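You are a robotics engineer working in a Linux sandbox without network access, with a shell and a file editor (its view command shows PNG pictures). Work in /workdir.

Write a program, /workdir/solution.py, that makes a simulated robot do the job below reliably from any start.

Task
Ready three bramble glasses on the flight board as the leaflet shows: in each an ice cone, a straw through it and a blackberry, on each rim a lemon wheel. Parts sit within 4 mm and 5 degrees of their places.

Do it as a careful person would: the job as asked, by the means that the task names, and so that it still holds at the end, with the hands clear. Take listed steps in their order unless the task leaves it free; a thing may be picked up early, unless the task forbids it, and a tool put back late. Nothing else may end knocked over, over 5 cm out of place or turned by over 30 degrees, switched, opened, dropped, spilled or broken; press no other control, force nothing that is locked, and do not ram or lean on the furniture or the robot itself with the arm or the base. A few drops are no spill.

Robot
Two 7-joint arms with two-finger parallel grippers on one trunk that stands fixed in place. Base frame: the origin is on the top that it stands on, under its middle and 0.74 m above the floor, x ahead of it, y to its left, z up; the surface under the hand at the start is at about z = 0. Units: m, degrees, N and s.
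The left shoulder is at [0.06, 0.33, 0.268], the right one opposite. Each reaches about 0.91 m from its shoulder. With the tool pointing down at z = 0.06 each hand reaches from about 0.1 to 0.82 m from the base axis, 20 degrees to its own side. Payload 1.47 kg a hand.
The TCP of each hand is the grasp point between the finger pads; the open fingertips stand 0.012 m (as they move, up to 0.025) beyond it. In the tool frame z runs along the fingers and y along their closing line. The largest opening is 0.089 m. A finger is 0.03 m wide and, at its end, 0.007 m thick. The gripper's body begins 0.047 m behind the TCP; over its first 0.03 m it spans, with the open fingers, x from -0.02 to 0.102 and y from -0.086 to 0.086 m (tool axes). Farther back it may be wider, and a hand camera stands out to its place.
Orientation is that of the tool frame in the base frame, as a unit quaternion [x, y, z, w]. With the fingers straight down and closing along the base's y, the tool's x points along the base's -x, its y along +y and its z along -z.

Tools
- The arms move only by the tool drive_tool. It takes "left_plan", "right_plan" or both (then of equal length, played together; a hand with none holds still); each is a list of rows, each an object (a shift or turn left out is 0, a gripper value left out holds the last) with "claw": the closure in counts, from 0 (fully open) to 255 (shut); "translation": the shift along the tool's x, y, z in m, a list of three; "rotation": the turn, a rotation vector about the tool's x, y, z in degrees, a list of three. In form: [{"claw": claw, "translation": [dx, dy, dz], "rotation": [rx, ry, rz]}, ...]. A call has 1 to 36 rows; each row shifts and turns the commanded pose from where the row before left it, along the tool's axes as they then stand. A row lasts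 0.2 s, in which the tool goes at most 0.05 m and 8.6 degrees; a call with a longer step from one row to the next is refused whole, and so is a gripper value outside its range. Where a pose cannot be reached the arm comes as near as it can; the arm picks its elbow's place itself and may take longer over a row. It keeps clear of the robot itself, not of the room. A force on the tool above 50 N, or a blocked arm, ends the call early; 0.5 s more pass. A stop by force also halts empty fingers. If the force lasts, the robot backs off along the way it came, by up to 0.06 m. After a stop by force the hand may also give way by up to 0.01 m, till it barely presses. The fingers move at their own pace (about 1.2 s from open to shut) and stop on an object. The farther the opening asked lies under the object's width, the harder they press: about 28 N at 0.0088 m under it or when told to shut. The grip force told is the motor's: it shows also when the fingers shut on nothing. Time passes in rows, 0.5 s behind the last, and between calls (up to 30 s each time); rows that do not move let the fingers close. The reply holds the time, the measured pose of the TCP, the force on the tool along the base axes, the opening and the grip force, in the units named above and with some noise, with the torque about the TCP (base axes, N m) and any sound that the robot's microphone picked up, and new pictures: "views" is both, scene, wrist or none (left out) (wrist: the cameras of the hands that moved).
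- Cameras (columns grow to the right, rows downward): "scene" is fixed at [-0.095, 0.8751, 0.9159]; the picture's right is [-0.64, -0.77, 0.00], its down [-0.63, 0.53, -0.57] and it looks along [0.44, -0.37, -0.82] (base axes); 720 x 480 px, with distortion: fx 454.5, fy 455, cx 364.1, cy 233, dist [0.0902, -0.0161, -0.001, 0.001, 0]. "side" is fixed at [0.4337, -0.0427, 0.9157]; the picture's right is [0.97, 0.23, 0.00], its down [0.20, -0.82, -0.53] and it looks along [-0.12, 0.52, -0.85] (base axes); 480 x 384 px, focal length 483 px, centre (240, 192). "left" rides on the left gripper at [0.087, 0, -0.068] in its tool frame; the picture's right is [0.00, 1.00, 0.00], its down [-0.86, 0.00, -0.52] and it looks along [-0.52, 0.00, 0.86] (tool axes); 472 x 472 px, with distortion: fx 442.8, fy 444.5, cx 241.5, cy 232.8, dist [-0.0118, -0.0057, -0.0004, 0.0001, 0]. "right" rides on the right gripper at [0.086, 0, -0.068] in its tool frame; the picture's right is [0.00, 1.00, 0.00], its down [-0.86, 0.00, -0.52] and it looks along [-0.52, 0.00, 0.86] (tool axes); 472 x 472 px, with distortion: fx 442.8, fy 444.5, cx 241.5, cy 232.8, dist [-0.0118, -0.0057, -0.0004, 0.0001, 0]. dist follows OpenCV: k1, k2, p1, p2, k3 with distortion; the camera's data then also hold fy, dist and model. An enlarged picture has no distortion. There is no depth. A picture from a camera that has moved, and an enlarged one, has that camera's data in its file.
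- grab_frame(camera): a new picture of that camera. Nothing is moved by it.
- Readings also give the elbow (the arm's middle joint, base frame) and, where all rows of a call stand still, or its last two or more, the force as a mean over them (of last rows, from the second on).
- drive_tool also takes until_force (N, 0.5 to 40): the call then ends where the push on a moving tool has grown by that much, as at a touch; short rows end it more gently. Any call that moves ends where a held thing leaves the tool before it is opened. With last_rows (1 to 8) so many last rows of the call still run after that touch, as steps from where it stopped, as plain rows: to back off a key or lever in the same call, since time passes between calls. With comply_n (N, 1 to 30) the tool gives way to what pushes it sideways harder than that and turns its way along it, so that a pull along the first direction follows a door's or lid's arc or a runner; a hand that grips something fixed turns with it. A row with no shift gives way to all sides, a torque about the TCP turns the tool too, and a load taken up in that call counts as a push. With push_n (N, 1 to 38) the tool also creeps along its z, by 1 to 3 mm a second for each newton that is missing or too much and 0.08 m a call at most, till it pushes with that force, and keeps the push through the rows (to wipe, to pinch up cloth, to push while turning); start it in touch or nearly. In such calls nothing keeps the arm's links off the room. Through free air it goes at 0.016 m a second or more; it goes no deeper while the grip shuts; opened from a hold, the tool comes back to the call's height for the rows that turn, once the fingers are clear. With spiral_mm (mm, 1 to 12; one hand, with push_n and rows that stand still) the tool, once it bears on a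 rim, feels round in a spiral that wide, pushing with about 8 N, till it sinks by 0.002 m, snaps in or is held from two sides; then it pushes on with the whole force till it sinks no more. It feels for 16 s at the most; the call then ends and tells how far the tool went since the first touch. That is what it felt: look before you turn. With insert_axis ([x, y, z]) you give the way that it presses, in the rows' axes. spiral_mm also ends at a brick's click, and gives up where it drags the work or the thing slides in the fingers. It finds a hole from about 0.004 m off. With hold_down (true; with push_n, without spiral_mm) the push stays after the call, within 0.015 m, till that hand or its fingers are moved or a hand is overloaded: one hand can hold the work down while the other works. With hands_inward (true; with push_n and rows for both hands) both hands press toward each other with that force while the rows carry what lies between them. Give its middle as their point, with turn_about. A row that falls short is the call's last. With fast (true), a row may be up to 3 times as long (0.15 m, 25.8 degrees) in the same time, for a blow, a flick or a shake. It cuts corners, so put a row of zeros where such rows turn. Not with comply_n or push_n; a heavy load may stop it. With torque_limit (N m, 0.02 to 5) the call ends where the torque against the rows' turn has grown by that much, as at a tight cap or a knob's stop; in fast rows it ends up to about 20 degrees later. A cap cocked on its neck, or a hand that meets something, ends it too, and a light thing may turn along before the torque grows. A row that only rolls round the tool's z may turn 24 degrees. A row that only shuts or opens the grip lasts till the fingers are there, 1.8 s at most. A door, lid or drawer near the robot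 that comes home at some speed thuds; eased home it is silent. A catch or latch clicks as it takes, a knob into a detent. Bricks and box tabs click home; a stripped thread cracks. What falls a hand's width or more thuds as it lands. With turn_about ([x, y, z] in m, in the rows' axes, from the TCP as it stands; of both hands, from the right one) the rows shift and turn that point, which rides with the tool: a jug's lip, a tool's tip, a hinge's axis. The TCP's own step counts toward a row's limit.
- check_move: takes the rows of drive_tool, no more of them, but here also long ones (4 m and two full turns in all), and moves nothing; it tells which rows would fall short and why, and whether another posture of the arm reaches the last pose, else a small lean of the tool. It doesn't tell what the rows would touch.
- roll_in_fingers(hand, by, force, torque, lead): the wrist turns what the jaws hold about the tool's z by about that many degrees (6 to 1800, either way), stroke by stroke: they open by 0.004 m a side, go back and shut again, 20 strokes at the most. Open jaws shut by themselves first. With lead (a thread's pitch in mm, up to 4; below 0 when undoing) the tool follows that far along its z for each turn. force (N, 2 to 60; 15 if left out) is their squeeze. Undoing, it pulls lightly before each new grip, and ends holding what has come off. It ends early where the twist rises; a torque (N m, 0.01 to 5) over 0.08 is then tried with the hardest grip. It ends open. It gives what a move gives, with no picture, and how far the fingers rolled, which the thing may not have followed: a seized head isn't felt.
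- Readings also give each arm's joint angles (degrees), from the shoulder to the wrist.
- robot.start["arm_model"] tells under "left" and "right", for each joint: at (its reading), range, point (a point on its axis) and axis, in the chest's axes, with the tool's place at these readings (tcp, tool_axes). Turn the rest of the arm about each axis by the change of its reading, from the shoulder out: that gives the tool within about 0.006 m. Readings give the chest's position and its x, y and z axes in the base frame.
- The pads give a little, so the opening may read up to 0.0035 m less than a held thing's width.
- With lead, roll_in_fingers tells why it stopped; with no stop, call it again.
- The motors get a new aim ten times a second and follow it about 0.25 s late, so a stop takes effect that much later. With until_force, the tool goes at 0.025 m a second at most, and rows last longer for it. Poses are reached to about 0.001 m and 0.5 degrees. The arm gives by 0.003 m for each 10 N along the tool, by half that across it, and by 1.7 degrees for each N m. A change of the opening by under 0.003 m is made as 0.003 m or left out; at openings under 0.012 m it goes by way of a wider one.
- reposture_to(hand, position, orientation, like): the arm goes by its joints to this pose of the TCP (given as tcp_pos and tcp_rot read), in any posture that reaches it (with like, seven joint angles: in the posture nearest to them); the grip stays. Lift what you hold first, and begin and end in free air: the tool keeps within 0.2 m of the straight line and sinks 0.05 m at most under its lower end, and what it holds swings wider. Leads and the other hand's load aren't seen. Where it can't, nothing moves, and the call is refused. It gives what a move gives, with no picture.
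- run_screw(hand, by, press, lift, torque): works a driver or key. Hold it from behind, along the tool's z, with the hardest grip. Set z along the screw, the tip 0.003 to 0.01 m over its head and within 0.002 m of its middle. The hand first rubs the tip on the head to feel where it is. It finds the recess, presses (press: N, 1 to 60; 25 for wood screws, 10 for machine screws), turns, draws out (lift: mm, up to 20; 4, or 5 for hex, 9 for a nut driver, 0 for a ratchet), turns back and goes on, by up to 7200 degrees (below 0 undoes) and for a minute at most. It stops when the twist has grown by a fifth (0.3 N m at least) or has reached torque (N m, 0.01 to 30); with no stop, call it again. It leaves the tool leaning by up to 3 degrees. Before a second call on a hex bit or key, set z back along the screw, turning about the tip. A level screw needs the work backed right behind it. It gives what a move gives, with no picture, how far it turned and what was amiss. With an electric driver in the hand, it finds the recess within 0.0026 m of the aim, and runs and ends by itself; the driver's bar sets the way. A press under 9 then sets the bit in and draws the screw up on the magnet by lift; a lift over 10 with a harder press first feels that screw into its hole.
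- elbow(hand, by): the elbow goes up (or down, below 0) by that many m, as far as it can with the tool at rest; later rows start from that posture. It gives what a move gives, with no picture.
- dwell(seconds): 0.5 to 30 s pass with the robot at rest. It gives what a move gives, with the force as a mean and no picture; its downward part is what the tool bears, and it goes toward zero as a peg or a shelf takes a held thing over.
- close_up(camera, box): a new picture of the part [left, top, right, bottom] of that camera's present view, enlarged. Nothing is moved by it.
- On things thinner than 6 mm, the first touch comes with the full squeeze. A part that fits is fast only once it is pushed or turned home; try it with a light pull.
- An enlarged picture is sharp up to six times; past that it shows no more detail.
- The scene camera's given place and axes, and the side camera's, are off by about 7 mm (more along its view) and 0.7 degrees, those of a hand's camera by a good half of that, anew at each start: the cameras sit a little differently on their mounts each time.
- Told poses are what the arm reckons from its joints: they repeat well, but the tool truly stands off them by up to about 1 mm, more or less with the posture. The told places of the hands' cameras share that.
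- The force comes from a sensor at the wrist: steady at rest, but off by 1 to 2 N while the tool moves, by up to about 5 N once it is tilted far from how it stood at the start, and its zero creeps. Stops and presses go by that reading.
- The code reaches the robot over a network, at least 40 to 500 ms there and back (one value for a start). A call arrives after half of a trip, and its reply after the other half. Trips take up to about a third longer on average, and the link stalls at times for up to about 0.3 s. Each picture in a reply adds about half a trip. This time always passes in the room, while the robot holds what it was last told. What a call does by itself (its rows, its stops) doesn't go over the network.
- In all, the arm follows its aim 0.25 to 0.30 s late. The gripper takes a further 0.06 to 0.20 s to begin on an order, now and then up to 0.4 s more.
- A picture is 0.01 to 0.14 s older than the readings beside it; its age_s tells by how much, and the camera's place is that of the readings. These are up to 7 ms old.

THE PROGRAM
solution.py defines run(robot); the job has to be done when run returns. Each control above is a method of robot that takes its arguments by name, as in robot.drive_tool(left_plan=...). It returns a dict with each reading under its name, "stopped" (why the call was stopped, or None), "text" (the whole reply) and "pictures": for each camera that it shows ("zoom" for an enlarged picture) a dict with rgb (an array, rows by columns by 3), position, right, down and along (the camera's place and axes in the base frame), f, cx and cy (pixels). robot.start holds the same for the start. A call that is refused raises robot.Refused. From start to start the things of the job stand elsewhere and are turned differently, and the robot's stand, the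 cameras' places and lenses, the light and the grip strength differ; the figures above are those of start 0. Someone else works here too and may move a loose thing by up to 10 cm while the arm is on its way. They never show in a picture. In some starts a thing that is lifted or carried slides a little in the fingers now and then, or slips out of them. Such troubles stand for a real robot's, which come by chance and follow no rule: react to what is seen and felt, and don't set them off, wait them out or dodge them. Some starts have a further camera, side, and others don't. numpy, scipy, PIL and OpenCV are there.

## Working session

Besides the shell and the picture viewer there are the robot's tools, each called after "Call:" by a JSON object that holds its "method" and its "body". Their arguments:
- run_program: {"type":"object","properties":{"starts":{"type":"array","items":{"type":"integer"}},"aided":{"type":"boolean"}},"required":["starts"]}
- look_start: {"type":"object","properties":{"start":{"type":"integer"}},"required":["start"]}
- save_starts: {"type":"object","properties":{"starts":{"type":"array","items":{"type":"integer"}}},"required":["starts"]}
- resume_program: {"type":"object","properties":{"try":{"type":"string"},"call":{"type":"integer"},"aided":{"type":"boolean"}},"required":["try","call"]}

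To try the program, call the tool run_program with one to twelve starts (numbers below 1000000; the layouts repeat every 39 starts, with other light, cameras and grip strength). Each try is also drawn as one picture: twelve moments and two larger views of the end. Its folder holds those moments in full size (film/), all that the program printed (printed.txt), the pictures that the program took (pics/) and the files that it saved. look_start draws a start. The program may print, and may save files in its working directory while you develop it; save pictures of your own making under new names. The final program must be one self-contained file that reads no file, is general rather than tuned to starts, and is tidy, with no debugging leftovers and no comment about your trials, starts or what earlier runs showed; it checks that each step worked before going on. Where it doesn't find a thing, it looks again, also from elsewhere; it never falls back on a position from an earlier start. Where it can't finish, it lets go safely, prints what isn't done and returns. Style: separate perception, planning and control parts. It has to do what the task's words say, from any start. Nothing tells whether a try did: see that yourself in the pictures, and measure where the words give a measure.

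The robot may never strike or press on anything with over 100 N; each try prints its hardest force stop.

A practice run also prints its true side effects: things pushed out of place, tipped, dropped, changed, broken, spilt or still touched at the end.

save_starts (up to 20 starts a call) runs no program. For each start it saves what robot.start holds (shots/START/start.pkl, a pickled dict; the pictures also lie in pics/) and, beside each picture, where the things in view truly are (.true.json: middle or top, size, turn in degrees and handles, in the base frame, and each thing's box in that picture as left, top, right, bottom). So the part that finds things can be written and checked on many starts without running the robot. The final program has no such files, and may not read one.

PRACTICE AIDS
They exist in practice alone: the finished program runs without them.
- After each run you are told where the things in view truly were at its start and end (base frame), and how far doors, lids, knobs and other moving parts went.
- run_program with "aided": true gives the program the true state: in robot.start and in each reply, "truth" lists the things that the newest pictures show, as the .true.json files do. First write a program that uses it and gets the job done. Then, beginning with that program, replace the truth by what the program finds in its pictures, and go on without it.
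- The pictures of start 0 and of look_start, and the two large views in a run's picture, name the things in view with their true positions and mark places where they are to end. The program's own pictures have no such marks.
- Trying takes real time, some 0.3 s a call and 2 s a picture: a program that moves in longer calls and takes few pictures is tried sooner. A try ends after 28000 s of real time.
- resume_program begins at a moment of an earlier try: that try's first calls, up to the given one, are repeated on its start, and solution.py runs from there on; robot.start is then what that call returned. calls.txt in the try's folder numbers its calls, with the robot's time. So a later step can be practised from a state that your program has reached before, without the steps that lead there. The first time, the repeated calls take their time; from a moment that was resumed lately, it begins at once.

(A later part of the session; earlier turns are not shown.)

```bash
cd /workdir && cat parts/20_view.py parts/22_search.py
```

```text
# ======================================================================================
# Perception: pictures
# ======================================================================================

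def ramp(value, low, high):
    """0 at `low`, 1 at `high`, and level beyond both."""
    return np.clip((value - low) / (high - low), 0, 1)


COLOURS = {
    "wood": lambda red, warm: ramp(np.hypot(red, warm * np.where(warm > 0, 0.5, 1)), 0.15, 0.08),
    "brown": lambda red, warm: ramp(np.hypot(red + 0.02, warm + 0.18), 0.15, 0.07),
    "pale": lambda red, warm: ramp(np.hypot(red + 0.24, warm + 0.33), 0.25, 0.12),
    "yellow": lambda red, warm: ramp(warm - red, 0.15, 0.6),
    "purple": lambda red, warm: ramp(red - warm, 0.35, 1.1),
}


MIXES = {"grey": (1 / 3, 1 / 3, 1 / 3), "magenta": (1, -2, 1), "gold": (0.35, 0.65, -1)}


class Camera:
    """What has been learnt about a hand camera: how it sits on its mount, and how it renders the table's wood."""

    def __init__(self):
        self.mount = np.zeros(6)            # shift and rotation vector, in tool axes
        self.wood = np.array([0.26, 0.34])  # log(red / green), log(green / blue)


class View:
    """A hand camera's picture, freed of distortion."""

    def __init__(self, camera, picture, tool, opening):
        self.camera, self.tool, self.opening = camera, tool, opening
        self.channels, self.occluders = {}, []
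        self.told = Pose(np.array(picture["position"]), np.array([picture[k] for k in ("right", "down", "along")]).T)
        self.lens = np.array([[picture["f"], 0, picture["cx"]], [0, picture.get("fy", picture["f"]), picture["cy"]],
                              [0, 0, 1.0]])
        rgb = np.ascontiguousarray(picture["rgb"][..., :3], np.uint8)
        self.size = rgb.shape[1::-1]
        warp = cv2.initUndistortRectifyMap(self.lens, np.array(picture.get("dist", np.zeros(5)), float), None,
                                           self.lens, self.size, cv2.CV_32FC1)
        self.rgb = cv2.remap(rgb, *warp, cv2.INTER_CUBIC, borderMode=cv2.BORDER_REPLICATE)
        self.seen = cv2.remap(np.ones(rgb.shape[:2], np.uint8), *warp, cv2.INTER_NEAREST)
        half, tip = opening / 2, fingertip_reach(opening)
        finger = np.array([[x * wide, half + y, tip - back] for x in (-1, 1) for wide, y, back in (
            (0.016, -0.0002, -0.0007), (0.016, 0.009, -0.0007), (0.017, 0.016, 0.012), (0.022, 0.045, 0.06),
            (0.022, -0.0002, 0.06))])
        for side in (1, -1):
            hull = cv2.convexHull(self.project(tool.apply(finger * [1, side, 1])).astype(np.float32))
            cv2.fillConvexPoly(self.seen, np.round(hull).astype(np.int32), 0)

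    def among(self, parts):
        """The same view, knowing that these parts may stand in the way."""
        other = copy.copy(self)
        other.occluders = parts
        return other

    def hides(self, points):
        """For each point, whether its line of sight passes through one of the occluders."""
        hidden = np.zeros(len(points), bool)
        for part in self.occluders:
            faces, frame = FACES[part.kind], part.pose.inverse()
            near, far = (frame.apply(p) @ faces[:, :3].T + faces[:, 3] - 0.0012 for p in (points, self.eye().pos))
            crossing = near / (near - far + 1e-12)
            hidden |= np.where(far < near, crossing, 0).max(1) < np.where(far > near, crossing, 1).min(1)
        return hidden

    def eye(self, mount=None):
        """The camera's true pose."""
        mount = self.camera.mount if mount is None else mount
        return Pose(self.told.pos + self.tool.rot @ mount[:3], matrix_of(self.tool.rot @ mount[3:]) @ self.told.rot)

    def project(self, points, mount=None):
        rays = self.eye(mount).inverse().apply(points) @ self.lens.T
        return rays[..., :2] / np.maximum(rays[..., 2:], 1e-3)

    def depth(self, points):
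        return self.eye().inverse().apply(points)[..., 2]

    def pixel_size(self, points):
        """The length that one pixel covers at the points."""
        return np.maximum(self.depth(points), 0.02) / self.lens[0, 0]

    def shows(self, points):
        return np.isfinite(sample(self.masked(np.zeros(self.seen.shape, np.float32)), self.project(points)))

    def glares(self, points):
        """Whether the picture is overexposed at half of the points or more."""
        return np.mean(sample(self.channel("light"), self.project(points)) > np.log(258)) >= 0.5

    def masked(self, image):
        return np.where(self.seen > 0, image, np.nan).astype(np.float32)

    def logs(self, blur):
        return np.log(cv2.GaussianBlur(self.rgb.astype(np.float32), (0, 0), blur) + 8)

    def tints(self):
        """How much redder and how much less blue than the table's wood each pixel is."""
        logs = self.logs(0.9)
        return logs[..., 0] - logs[..., 1] - self.camera.wood[0], logs[..., 1] - logs[..., 2] - self.camera.wood[1]

    def channel(self, name):
        """One of the COLOURS, one of the MIXES over the brightness nearby, or the log of the brightness.

        It is NaN where the fingers hide the scene."""
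        if name not in self.channels:
            if name in MIXES:
                rgb = cv2.GaussianBlur(self.rgb.astype(np.float32), (0, 0), 0.6)
                image = rgb @ MIXES[name] / (cv2.GaussianBlur(rgb.mean(2), (0, 0), 8) + 12)
            elif name in COLOURS:
                red, warm = self.tints()
                if name == "wood":      # overexposed wood has lost red
                    red = np.where(self.rgb[..., 0] > 250, np.maximum(red, 0), red)
                image = COLOURS[name](red, warm)
            else:
                image = self.logs(0.6).mean(2)
            self.channels[name] = self.masked(image)
        return self.channels[name]


def sample(image, pixels):
    """The image's values at the pixels (..., 2); NaN outside it."""
    rows = np.asarray(pixels, np.float32).reshape(-1, np.atleast_2d(pixels).shape[-2], 2)
    return cv2.remap(image, rows, None, cv2.INTER_LINEAR, borderValue=np.nan).reshape(np.shape(pixels)[:-1])


# ======================================================================================
# Perception: searching the table
# ======================================================================================

class Grid:
    """Square cells over a stretch of the table; rows run along x, columns along y."""

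    def __init__(self, low, high, cell=0.0015):
        self.low, self.cell = np.array(low[:2], float), cell
        self.shape = tuple(np.ceil((np.array(high[:2]) - self.low) / cell).astype(int))

    def places(self, index):
        return self.low + self.cell * np.asarray(index)

    def warp(self, view, image, z):
        """The picture as it falls on the level plane at height z."""
        eye = view.eye()
        plane = np.array([[0, self.cell, 0], [self.cell, 0, 0], at_height(self.low, z) - eye.pos]).T
        return cv2.warpPerspective(image, view.lens @ eye.rot.T @ plane, self.shape[::-1], borderValue=np.nan,
                                   flags=cv2.INTER_LINEAR | cv2.WARP_INVERSE_MAP)

    def offsets(self, reach):
        steps = np.arange(-int(reach / self.cell) - 1, int(reach / self.cell) + 2) * self.cell
        return np.meshgrid(steps, steps, indexing="ij")

    def ring(self, inner, outer):
        radius = np.hypot(*self.offsets(outer))
        return (ramp(radius - inner, -self.cell / 2, self.cell / 2) if inner else 1) * ramp(
            radius - outer, self.cell / 2, -self.cell / 2)

    def mean(self, plan, kernel, least=0.7):
        """The plan's mean under the kernel, where at least that share of it was seen."""
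        kernel, seen = (kernel / kernel.sum()).astype(np.float32), np.isfinite(plan)
        total, share = (cv2.filter2D(p.astype(np.float32), -1, kernel, borderType=cv2.BORDER_CONSTANT)
                        for p in (np.where(seen, plan, 0), seen))
        return np.where(share > least, total / np.maximum(share, least), np.nan)

    def ring_mean(self, plan, inner, outer, least=0.7):
        return self.mean(plan, self.ring(inner, outer), least)

    def widest(self, plan, radius):
        """The greatest value within the radius; NaN stays."""
        grown = cv2.dilate(np.nan_to_num(plan, nan=-9.0).astype(np.float32), (self.ring(0, radius) > 0.5).astype(np.uint8))
        return np.where(np.isfinite(plan), grown, np.nan)


def glass_score(grid, view, z):
    """A thin dark ring at the height of the rim."""
    light = grid.warp(view, view.channel("light"), z + GLASS_HEIGHT / 2)
    lines = ramp(-grid.widest(-grid.widest(light, 0.004), 0.004) - light, 0.04, 0.25)
    rim, inside, outside = (grid.ring_mean(lines, RIM_RADIUS + a, RIM_RADIUS + b)
                            for a, b in ((-0.001, 0.001), (-0.006, -0.0035), (0.0035, 0.006)))
    return 1.4 * (rim - (inside + outside) / 2)


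def cone_score(grid, view, z):
    """A grey hole in a pale ring, above a pale body."""
    light, pale = (grid.warp(view, view.channel(name), z + CONE_HEIGHT / 2) for name in ("light", "pale"))
    ring, square = (grid.ring_mean(plan, 0.0072, 0.0095) for plan in (light - 5, (light - 5) ** 2))
    contrast = ring - 1.5 * np.sqrt(np.abs(square - ring ** 2)) - grid.ring_mean(light - 5, 0, 0.0045)
    body = grid.ring_mean(grid.warp(view, view.channel("pale"), z - 0.02), 0, 0.018, 0.4)
    return (ramp(contrast, 0.02, 0.14) * ramp(contrast, 1.3, 0.9) * ramp(grid.ring_mean(pale, 0, 0.0095), 0.6, 0.95)
            * ramp(body, 0.2, 0.6))


def straw_score(grid, view, z):
    """Something thin and purple at every height."""
    thin = []
    for height in z + np.linspace(-0.04, 0.075, 6):
        purple = grid.warp(view, view.channel("purple"), height)
        thin.append(grid.widest(purple - grid.widest(-grid.widest(-purple, 0.008), 0.008), 0.003))
    return 1.3 * np.mean(np.sort(thin, 0)[:4], 0)


def wheel_score(grid, view, z):
    """Yellow at the top of the rind and at the middle, and not much of it all round."""
    top, middle = (grid.warp(view, view.channel("yellow"), z + rise) for rise in (WHEEL_RADIUS - 0.002, 0))
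    return (np.sqrt(np.abs(grid.ring_mean(top, 0, 0.004) * grid.ring_mean(middle, 0, 0.004)))
            * ramp(grid.ring_mean(top, 0, 0.018), 0.05, 0.3) * ramp(grid.ring_mean(middle, 0.027, 0.033), 0.45, 0.25))


def berry_score(grid, view, z):
    """A black spot of its size, with light all round."""
    light = grid.warp(view, view.channel("light"), z)
    darkest = -grid.widest(-grid.ring_mean(light, 0, 0.003), 0.001)
    around = grid.ring(0.0145, 0.0155) > 0.3
    around = -cv2.dilate(np.nan_to_num(-darkest, nan=-9.0).astype(np.float32), around.astype(np.uint8))
    contrast = around - grid.ring_mean(light, 0.004, 0.008, 0.95)
    return ramp(contrast, 0.1, 0.9) * ramp(grid.ring_mean(grid.warp(view, view.channel("purple"), z), 0, 0.008), 0.4, 0.2)


SCORES = {GLASS: glass_score, CONE: cone_score, STRAW: straw_score, WHEEL: wheel_score, BERRY: berry_score}
APART = {GLASS: 0.06, CONE: 0.04, STRAW: 0.02, WHEEL: 0.025, BERRY: 0.017}     # two parts of a kind are, at least


def fused(plans):
    """The mean over the views that show each cell; one view alone counts for less."""
    seen = np.isfinite(plans).sum(0)
    return np.nansum(plans, 0) / (seen + 0.5)


def search(kind, views, grid, z, slack):
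    """Likely places of standing parts with their middles at height z: (score, place), the best first."""
    score = fused([grid.widest(SCORES[kind](grid, view, z), slack) for view in views])
    score = cv2.GaussianBlur(score, (0, 0), max(slack / grid.cell / 2, 0.7))
    found = []
    while len(found) < 10 and score.max() > 0.1:
        index = np.unravel_index(score.argmax(), score.shape)
        found.append((float(score[index]), at_height(grid.places(index), z)))
        cv2.circle(score, (int(index[1]), int(index[0])), int(APART[kind] / grid.cell), 0, -1)
    return found


def search_board(views, grid):
    """The board's likeliest pose, and its score: a brown oblong with bare wood round it."""
    brown, wood = (fused([grid.warp(view, view.channel(name), BOARD_TOP) for view in views]) for name in ("brown", "wood"))
    x, y = grid.offsets(0.2)
    best = (-np.inf, None)
    for yaw in np.radians(np.arange(0.0, 180, 3)):
        out = np.maximum(np.abs(x * np.cos(yaw) + y * np.sin(yaw)) - BOARD_LENGTH / 2,
                         np.abs(y * np.cos(yaw) - x * np.sin(yaw)) - BOARD_WIDTH / 2)
        inside, border = out < 0, (out > 0.003) & (out < 0.02)
        kernel = (inside / inside.sum() - border / border.sum()).astype(np.float32)
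        score = cv2.filter2D((brown - wood / 2).astype(np.float32), -1, kernel)
        index = np.unravel_index(score.argmax(), score.shape)
        if score[index] > best[0]:
            best = (float(score[index]), standing(at_height(grid.places(index), BOARD_TOP / 2), yaw))
    return best
```

```bash
cd /workdir && cat parts/23_fit.py parts/24_find.py parts/26_scene.py
```

```text
# ======================================================================================
# Perception: fitting outlines
# ======================================================================================

def circle(radius, z, count=48):
    return heading(np.arange(count) * 2 * np.pi / count) * radius + z * UP


BOARD_SOLID = np.array([[x * BOARD_LENGTH, y * BOARD_WIDTH, z * BOARD_TOP]
                        for x in (-0.5, 0.5) for y in (-0.5, 0.5) for z in (-0.5, 0.5)])
CONE_SOLID = np.vstack([circle(CONE_FOOT_RADIUS, -CONE_HEIGHT / 2), circle(CONE_TOP_RADIUS, CONE_HEIGHT / 2)])
STRAW_SOLID = np.vstack([circle(STRAW_RADIUS, z * STRAW_LENGTH, 12) for z in (-0.5, 0.5)])
WHEEL_SOLID = np.vstack([circle(WHEEL_RADIUS, y * WHEEL_THICKNESS)[:, [0, 2, 1]] for y in (-0.5, 0.5)])
BERRY_SOLID = np.vstack([circle(np.cos(a), np.sin(a), 32) for a in np.linspace(-1.5, 1.5, 17)]) * BERRY_AXES
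GLASS_SOLID = np.vstack([circle(SEAT_RADIUS, -GLASS_HEIGHT / 2), circle(RIM_RADIUS + LIP_RADIUS, GLASS_HEIGHT / 2)])
SOLIDS = {GLASS: GLASS_SOLID, CONE: CONE_SOLID, STRAW: STRAW_SOLID, WHEEL: WHEEL_SOLID, BERRY: BERRY_SOLID}
FACES = {kind: np.unique(ConvexHull(solid).equations.round(6), axis=0) for kind, solid in SOLIDS.items()}


@dataclass
class Trace:
    """Points of an outline in the part's frame, with their outward normals in one picture."""
    view: View
    points: np.ndarray
    normals: np.ndarray
    cues: tuple             # (channel, sign, offset): `sign` times the channel falls outward at that offset
    weight: float = 1.0

    def responses(self, pose, shifts, side=1.1):
        """How well the picture shows the outline (0 to 1) at its pixels plus `shifts` (points, k, 2); NaN if hidden."""
        points, normals, total = pose.apply(self.points), self.normals[:, None], 0
        pixels, size = self.view.project(points)[:, None] + shifts, self.view.pixel_size(points)[:, None, None]
        for channel, sign, offset in self.cues:
            inner, outer = (sample(self.view.channel(channel), pixels + normals * (offset / size + s)) for s in (-side, side))
            fall = np.abs(inner - outer) if sign == 0 else np.maximum(sign * (inner - outer), 0)
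            total = total + fall / (fall + (0.1 if channel in MIXES else 0.25))
        return np.where(self.view.hides(points)[:, None], np.nan, total / len(self.cues))

    @property
    def weights(self):
        return np.full(len(self.points), 20 * self.weight / len(self.points))


def ring_trace(view, pose, points, cues, weight=1.0):
    pixels = view.project(pose.apply(points))
    along = np.roll(pixels, -1, 0) - np.roll(pixels, 1, 0)
    normals = unit(along[:, ::-1] * [1, -1] + 1e-9)
    return Trace(view, points, normals * np.sign(np.sum(normals * (pixels - pixels.mean(0)))), cues, weight)


def silhouette_trace(view, pose, solid, cues, weight=1.0, count=80):
    """The outline of a convex solid; half of the points go by its length, half by its bending."""
    pixels = view.project(pose.apply(solid))
    first = cv2.convexHull(pixels.astype(np.float32), returnPoints=False)[:, 0]
    second = np.roll(first, -1)
    along = pixels[second] - pixels[first]
    length, bend = np.linalg.norm(along, axis=1), np.abs(wrap(bearing(along) - np.roll(bearing(along), 1)))
    ends = np.r_[0, np.cumsum(length / length.sum() + (bend + np.roll(bend, -1)) / (2 * bend.sum()))]
    place = np.interp((np.arange(count) + 0.5) * 2 / count, ends, np.arange(len(ends)))
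    edge, share = place.astype(int), (0.1 + 0.8 * (place % 1))[:, None]
    normals = unit(along[edge, ::-1] * [1, -1] + 1e-9)
    return Trace(view, solid[first[edge]] * (1 - share) + solid[second[edge]] * share, normals, cues, weight)


def glass_traces(view, pose):
    lip = (("grey", 1, -LIP_RADIUS), ("grey", -1, LIP_RADIUS))
    return [ring_trace(view, pose, circle(RIM_RADIUS, GLASS_HEIGHT / 2 - LIP_RADIUS / 2, 96), lip)]


def cone_traces(view, pose):
    """The dark bore, as far as the funnel's lip leaves it in sight; in glare the lip and the top's edge do not show."""
    top, eye = CONE_HEIGHT / 2, pose.inverse().apply(view.eye().pos)
    mouth = circle(CONE_BORE, top) + at_height(eye, 0) * FUNNEL_DEPTH / max(eye[2] - top + FUNNEL_DEPTH, 0.02)
    mouth[:, :2] *= np.minimum(1, FUNNEL_RADIUS / np.linalg.norm(mouth[:, :2], axis=1, keepdims=True))
    traces = [ring_trace(view, pose, mouth, (("grey", -1, 0),)),
              silhouette_trace(view, pose, CONE_SOLID, (("grey", 0, 0),), 0.4)]
    if not view.glares(pose.apply(circle(CONE_TOP_RADIUS - 0.002, top))):
        traces += [ring_trace(view, pose, circle(FUNNEL_RADIUS, top), (("grey", -1, 0),), 0.6),
                   ring_trace(view, pose, circle(CONE_TOP_RADIUS, top), (("grey", 0, 0),), 0.8)]
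    return traces


def straw_traces(view, pose):
    return [silhouette_trace(view, pose, STRAW_SOLID, (("magenta", 1, 0), ("purple", 1, 0), ("grey", -1, 0))),
            ring_trace(view, pose, circle(STRAW_BORE, STRAW_LENGTH / 2, 24), (("grey", -1, 0),), 0.5)]


def wheel_traces(view, pose):
    return [silhouette_trace(view, pose, WHEEL_SOLID, (("gold", 1, 0), ("grey", 0, 0)))]


def berry_traces(view, pose):
    return [silhouette_trace(view, pose, BERRY_SOLID, (("grey", -1, 0),))]


def board_traces(view, pose):
    seats = [ring_trace(view, pose, circle(SEAT_RADIUS, BOARD_TOP / 2) + [k * SEAT_PITCH, 0, 0], (("grey", -1, 0),), 0.5)
             for k in (-1, 0, 1)]
    return seats + [silhouette_trace(view, pose, BOARD_SOLID, (("grey", -1, 0), ("wood", -1, 0)), count=160)]


TRACES = {BOARD: board_traces, GLASS: glass_traces, CONE: cone_traces, STRAW: straw_traces, WHEEL: wheel_traces,
          BERRY: berry_traces}
LEAST_QUALITY = {BOARD: 0.2, GLASS: 0.28, CONE: 0.26, STRAW: 0.42, WHEEL: 0.36, BERRY: 0.35}


def slide(direction, spread):
    """A freedom of a fit: a shift, with the spread to expect."""
    return np.r_[np.asarray(direction) * spread, 0, 0, 0]


def swivel(axis, spread):
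    """A freedom of a fit: a turn about an axis through the fit's pivot, with the spread to expect."""
    return np.r_[0, 0, 0, np.asarray(axis) * spread]


def on_table(spread, turn=0.0):
    return [slide((1, 0, 0), spread), slide((0, 1, 0), spread)] + [swivel(UP, turn)] * (turn > 0)


@dataclass
class Fit:
    pose: Pose
    quality: float      # how well the pictures show the outline there, 0 to 1
    shown: float        # the share of the outline that the best picture has in view
    matches: list       # (trace, pixels found, weights)

    def confirms(self, kind):
        return self.quality > LEAST_QUALITY[kind] and self.shown > 0.2


def fit_outline(traces_of, views, start, freedoms, searched=3, pivot=None):
    """Moves a pose along its freedoms till its outline lies on the edges in the pictures.

    The first `searched` freedoms are tried out over 2.5 spreads; then each point is drawn to its nearest edge."""
    freedoms, pivot = np.array(freedoms), start.pos if pivot is None else pivot
    count, searched = len(freedoms), min(searched, len(freedoms))
    views = [view for view in views if view.depth(start.pos) > 0.04]
    if not views:
        return Fit(start, 0.0, 0.0, [])

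    def pose_at(x):
        twist = x @ freedoms
        turn = matrix_of(twist[3:])
        return Pose(pivot + twist[:3] + turn @ (start.pos - pivot), turn @ start.rot)

    def linearised(x):
        """The traces at x, and how their pixels move with each freedom (points, freedoms, 2)."""
        traces = [trace for view in views for trace in traces_of(view, pose_at(x))]
        poses = [pose_at(x + 0.01 * e) for e in np.vstack([np.zeros(count), np.eye(count)])]
        pixels = [np.stack([t.view.project(pose.apply(t.points)) for pose in poses], 1) for t in traces]
        return traces, [100 * (p[:, 1:] - p[:, :1]) for p in pixels]

    x, span = np.zeros(count), np.full(searched, 2.5)
    for _ in range(3):
        traces, motions = linearised(x)
        travel = 2 * span * np.percentile(np.linalg.norm(np.concatenate(motions)[:, :searched], axis=2), 90, axis=0)
        pace = max(1.5, (np.prod(travel + 3) / 3000) ** (1 / searched))
        axes = [np.linspace(-s, s, 2 * int(t / pace / 2) + 3) for s, t in zip(span, travel)]
        trials = np.stack(np.meshgrid(*axes), -1).reshape(-1, searched)
        score = sum(t.weights @ np.nan_to_num(t.responses(pose_at(x), trials @ m[:, :searched], 0.6 + pace / 2), nan=0.15)
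                    for t, m in zip(traces, motions)) / sum(t.weights.sum() for t in traces)
        x[:searched] += trials[np.argmax(score - 0.003 * ((x[:searched] + trials) ** 2).sum(1))]
        span = np.minimum(span, [2.5 * (axis[1] - axis[0]) for axis in axes])
        if pace == 1.5:
            break

    steps = np.arange(-7, 7.1, 0.5)
    for windows in ((3.0, 2.5, 2.0), (2.0, 1.6, 1.6), (1.6, 1.3, 1.3, 1.3)):
        traces, motions = linearised(x)
        normals, weights = (np.concatenate([getattr(t, name) for t in traces]) for name in ("normals", "weights"))
        pixels = np.concatenate([t.view.project(pose_at(x).apply(t.points)) for t in traces])
        slopes = np.einsum("nfp,np->nf", np.concatenate(motions), normals)
        raw = np.concatenate([t.responses(pose_at(x), t.normals[:, None] * steps[:, None]) for t in traces])
        response, change = np.nan_to_num(raw), np.zeros(count)
        for window in windows:
            pull = response ** 6 * np.exp(-0.5 * ((steps - (slopes @ change)[:, None]) / window) ** 2)
            found = (pull @ steps) / (pull.sum(1) + 1e-12)
            trust = weights * pull.max(1) ** (1 / 3) / (1 + ((found - slopes @ change) / window * 2) ** 2) / 0.3 ** 2
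            change = np.linalg.solve(slopes.T * trust @ slopes + np.eye(count), slopes.T @ (trust * found) - x)
        x = x + change
    off = np.abs(steps - (slopes @ change)[:, None])
    visible = np.isfinite(raw[:, len(steps) // 2])
    sharpness = (response * (off <= 1)).max(1) - np.average(response, 1, (off >= 3.5) + 1e-9)
    quality = float(sharpness @ (weights * visible) / max(weights @ visible, 1e-6))
    cuts = np.cumsum([len(t.points) for t in traces])[:-1]
    shown = max(part.mean() for part in np.array_split(visible, len(views)))
    return Fit(pose_at(x), quality, float(shown),
               list(zip(traces, np.split(pixels + normals * found[:, None], cuts), np.split(trust * visible, cuts))))


def fit_standing(part, views, spread):
    """Fits a part that stands where it is believed to, give or take about 2.5 times `spread`."""
    turn = {BOARD: 3 * spread, WHEEL: 0.1, BERRY: 0.2}.get(part.kind, 0)
    return fit_outline(TRACES[part.kind], views, part.pose, on_table(spread, turn))


def fit_freely(part, views, spread):
    """Fits a part that may also stand higher or lower, or lean; this takes views from two sides."""
    kind, leans = part.kind, [swivel(axis, 0.04) for axis in np.eye(3)[:2]]
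    if kind is STRAW:
        freedoms = on_table(spread) + leans + [slide(UP, 0.002)]
        return fit_outline(straw_traces, views, part.pose, freedoms, 4, part.pose.apply(0.05 * UP))
    turns = {WHEEL: leans + [swivel(UP, 0.1)], BERRY: [swivel(UP, 0.3)]}.get(kind, [])
    rise = slide(UP, 2 * spread if kind is BERRY else spread)
    return fit_outline(TRACES[kind], views, part.pose, on_table(spread) + [rise] + turns)


def fit_resting(part, views, spread):
    """Fits a loose part; it is taken to stand as believed unless the views clearly say otherwise."""
    plain = fit_standing(part, views, spread)
    free = fit_freely(Part(part.kind, plain.pose), views, 0.003)
    return free if free.quality > plain.quality + 0.06 else plain


def grip_axes(view):
    """The level direction in the plane of the pads, and the closing line."""
    return unit(np.cross(view.tool.rot[:, 1], UP)), view.tool.rot[:, 1]


def fit_gripped(part, view):
    """Fits a part that the fingers have closed on, while it still rests where it stood."""
    along, across = grip_axes(view)
    if part.kind is STRAW:
        freedoms = [swivel(across, 0.02), swivel(along, 0.006), slide(across, 0.0005)]
        return fit_outline(straw_traces, [view], part.pose, freedoms, pivot=part.pose.apply(-STRAW_LENGTH / 2 * UP))
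    return fit_outline(TRACES[part.kind], [view], part.pose, [slide(along, 0.001), slide(across, 0.001)])


def fit_held(part, view):
    """Fits a carried part: it may have slid down, and a straw may have swung between the pads."""
    along, across = grip_axes(view)
    freedoms = [slide(UP, 0.003), slide(across, 0.0007)]
    if part.kind is STRAW:
        freedoms = [swivel(across, 0.025), slide(UP, 0.0025), swivel(along, 0.006), slide(across, 0.0005)]
    return fit_outline(TRACES[part.kind], [view], part.pose, freedoms, pivot=view.tool.apply(0.015 * UP))


# ======================================================================================
# Perception: the camera's errors, the room and the parts
# ======================================================================================

def learn_wood(camera, views):
    """Sets the camera's idea of the wood to the commonest tint on the table before the robot."""
    grid = Grid((0.1, -0.3), (0.48, 0.48), 0.005)
    for reach in (0.3, 0.15, 0.1):
        tints = np.concatenate([np.stack([grid.warp(view, view.masked(tint), 0).ravel() for tint in view.tints()], 1)
                                for view in views])
        near = tints[np.linalg.norm(tints, axis=1) < reach]
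        if len(near) > 200:
            camera.wood = camera.wood + np.median(near, 0)
    for view in views:
        view.channels.clear()


def calibrate(camera, views, landmarks):
    """Sets the camera's mount so that its pictures agree on parts that stand at known heights; corrects those too."""
    def moved(part, change):
        return Pose(part.pos + [*change[:2], 0], rot_z(change[2]) @ part.pose.rot)

    def residuals(x):
        out = [x[:3] / 0.005, x[3:6] / 0.008, x[6:] / 0.05]
        for part, found, change in zip(landmarks, matches, x[6:].reshape(-1, 3)):
            pose = moved(part, change)
            out += [((trace.view.project(pose.apply(trace.points), x[:6]) - pixels) * trace.normals).sum(1) * np.sqrt(trust)
                    for trace, pixels, trust in found]
        return np.concatenate(out)

    for spread in (0.006, 0.003, 0.002):
        fits = [[fit_standing(part, [view], spread) for view in views] for part in landmarks]
        matches = [[match for fit in row if fit.confirms(part.kind) and fit.shown > 0.5 for match in fit.matches]
                   for part, row in zip(landmarks, fits)]
        solved = least_squares(residuals, np.r_[camera.mount, np.zeros(3 * len(landmarks))], loss="soft_l1", x_scale=0.003)
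        camera.mount = solved.x[:6]
        for part, change in zip(landmarks, solved.x[6:].reshape(-1, 3)):
            part.pose = moved(part, change)


class Room:
    """The free space over the table, as far as it was seen: between the side wall, the easels and the back wall."""
    EASEL_SLOPE, EASEL_TOP, CLUTTER_TOP, HOLDER_TOP = 0.57, 0.3, 0.19, 0.03
    PLAN = Grid((0.1, -1.0), (0.85, 1.3), 0.005)
    XS, YS = (low + 0.005 * np.arange(count) for low, count in zip(PLAN.low, PLAN.shape))

    def __init__(self):
        self.wall_y = 0.48
        self.back_x = 0.66
        self.free_x = np.full(len(self.YS), 0.47)   # for each y, how far ahead the table is free
        self.clutter_y = 2.0                        # to the right of this, unknown things may stand

    def measure(self, views):
        """Widens the free space to where the bare wood ends; small things that stand on the wood do not end it."""
        plans = np.array([self.PLAN.warp(view, view.channel("wood"), 0) for view in views])
        bare = ndimage.binary_opening(np.nan_to_num(plans).max(0) > 0.5, np.ones((3, 3)))
        self.wall_y = self.YS[bare[self.XS < 0.45].mean(0) > 0.3].max(initial=self.wall_y)
        self.back_x = self.XS[bare.sum(1) > 10].max(initial=self.back_x + 0.02) - 0.02
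        ahead = self.XS > 0.4
        blocked = cv2.morphologyEx(np.uint8(~bare), cv2.MORPH_OPEN, np.ones((25, 25), np.uint8))[ahead]
        seen = np.isfinite(plans).any(0)[ahead]
        ends = blocked.argmax(0)
        known = seen[ends, np.arange(len(ends))] & blocked.any(0)
        self.free_x = np.where(known, self.XS[ahead][ends], np.maximum(self.XS[ahead][ends], self.free_x))
        self.free_x[self.YS > self.wall_y - 0.02] = self.back_x

    def admits(self, point):
        """Whether a part could stand here."""
        return point[0] < np.interp(point[1], self.YS, self.free_x) and point[1] < self.wall_y

    def gap(self, centres, radii):
        """The least gap (n) between balls (n, k, 3) and the room. Only thin parts may come down to the table."""
        x, y, z = centres[..., 0], centres[..., 1], centres[..., 2]
        column = np.clip(np.round((y - self.YS[0]) / self.PLAN.cell).astype(int), 0, len(self.YS) - 1)
        free_x = ndimage.minimum_filter1d(self.free_x, 13)[column]
        easel = np.maximum((free_x + self.EASEL_SLOPE * z - x) / np.hypot(1, self.EASEL_SLOPE), z - self.EASEL_TOP)
        clutter = np.maximum(y - self.clutter_y, z - self.CLUTTER_TOP)
        floor = z - np.where(radii >= 0.02, self.HOLDER_TOP, -0.03)
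        gap = np.min([self.wall_y - y, self.back_x - x, easel, clutter, floor], 0)
        return (gap - radii).min(-1)


def find_standing(kind, views, grid, room, heights):
    """The standing parts of one kind that the views show on the grid, the likeliest first.

    Stock is laid out in rows, so a part with a neighbour at the holder's pitch is likelier than one without."""
    found = []
    for z in heights:
        for score, place in search(kind, views, grid, z, 0.002):
            showing = [view for view in views if view.shows(place + SOLIDS[kind][:, 2].max() * UP)]
            yaws = np.arange(0, np.pi, 0.4) if kind in (WHEEL, BERRY) else [0.0]
            fit = max((fit_standing(Part(kind, standing(place, yaw)), showing, 0.003) for yaw in yaws),
                      key=lambda fit: fit.quality)
            if room.admits(place) and fit.quality > 0.6 * LEAST_QUALITY[kind]:
                found.append((np.sqrt(score) * fit.quality ** 2, Part(kind, fit.pose)))

    def merit(entry):
        in_row = any(abs(level_distance(entry[1].pos, other.pos) - kind.pitch) < 0.003 and worth > entry[0] / 3
                     for worth, other in found)
        return entry[0] * (1 + 2 * in_row)

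    parts = []
    for _, part in sorted(found, key=merit, reverse=True):
        if all(level_distance(part.pos, other.pos) > APART[kind] for other in parts):
            parts.append(part)
    return parts


class Station:
    """One seat of the board, with the parts that have been put there."""

    def __init__(self, board, index):
        self.board, self.index, self.parts = board, index, {}

    @property
    def seat(self):
        return self.board.pose.apply([self.index * SEAT_PITCH, 0, 0])

    def base(self, kind):
        """The part that receives one of this kind, or None if it is not there yet."""
        return self.board if kind is GLASS else self.parts.get(CONE if kind is STRAW else GLASS)

    def axis(self, kind):
        """A point on the axis round which a part of this kind is placed."""
        return self.seat if kind is GLASS else self.base(kind).pos


class Scene:
    """What is believed about the room and the job's things."""

    def __init__(self):
        self.room = Room()
        self.board = None
        self.direction = 0.0    # the leaflet's long axis, from the board's; the board looks the same from both ends
        self.stations = []
        self.stock = []         # the parts that are not on the board

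    def set_board(self, board):
        self.board = board
        self.stations = sorted((Station(board, index) for index in (-1, 0, 1)),
                               key=lambda station: level_distance(station.seat, SHOULDER["left"]))

    def move_board(self, pose):
        """The board was found elsewhere; what stands on it has gone along."""
        change = pose @ self.board.pose.inverse()
        for part in self.placed() + [self.board]:
            part.pose = change @ part.pose

    @property
    def yaw(self):
        return self.board.pose.yaw + self.direction

    def places(self, kind, station):
        """The poses at which a part of this kind is wanted now.

        A falling berry wedges the cone aside, and can be let down but not raised: till it is in, the cone leads."""
        centre = station.axis(kind)
        if kind is CONE and BERRY not in station.parts:
            centre = centre + CONE_LEAD * heading(self.yaw + BERRY.bearing)
        return final_poses(kind, centre, self.yaw)

    def misfit(self, part, station):
        """How far a placed part is from its place, as a shift and as an angle."""
        place = self.places(part.kind, station)[0]
        turn = abs(wrap(part.pose.yaw - place.yaw, np.pi)) if part.kind is WHEEL else 0.0
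        return part.pos - place.pos, max(part.pose.tilt, turn)

    def placed(self, kind=None):
        return [part for station in self.stations for part in station.parts.values() if kind in (None, part.kind)]

    def stocked(self, kind):
        return [part for part in self.stock if part.kind is kind]

    def hiding(self, part):
        """The placed parts that can hide this one. Glasses are seen through, but they confuse the board's outline."""
        return [other for other in self.placed() if other is not part and (other.kind is not GLASS or part is self.board)]

    def forget(self, part):
        self.stock = [other for other in self.stock if other is not part]
        for station in self.stations:
            station.parts = {kind: other for kind, other in station.parts.items() if other is not part}

    def posts(self, without=()):
        return np.vstack([np.zeros((0, 4))] + [part.posts() for part in self.stock + self.placed() if part not in without])
```

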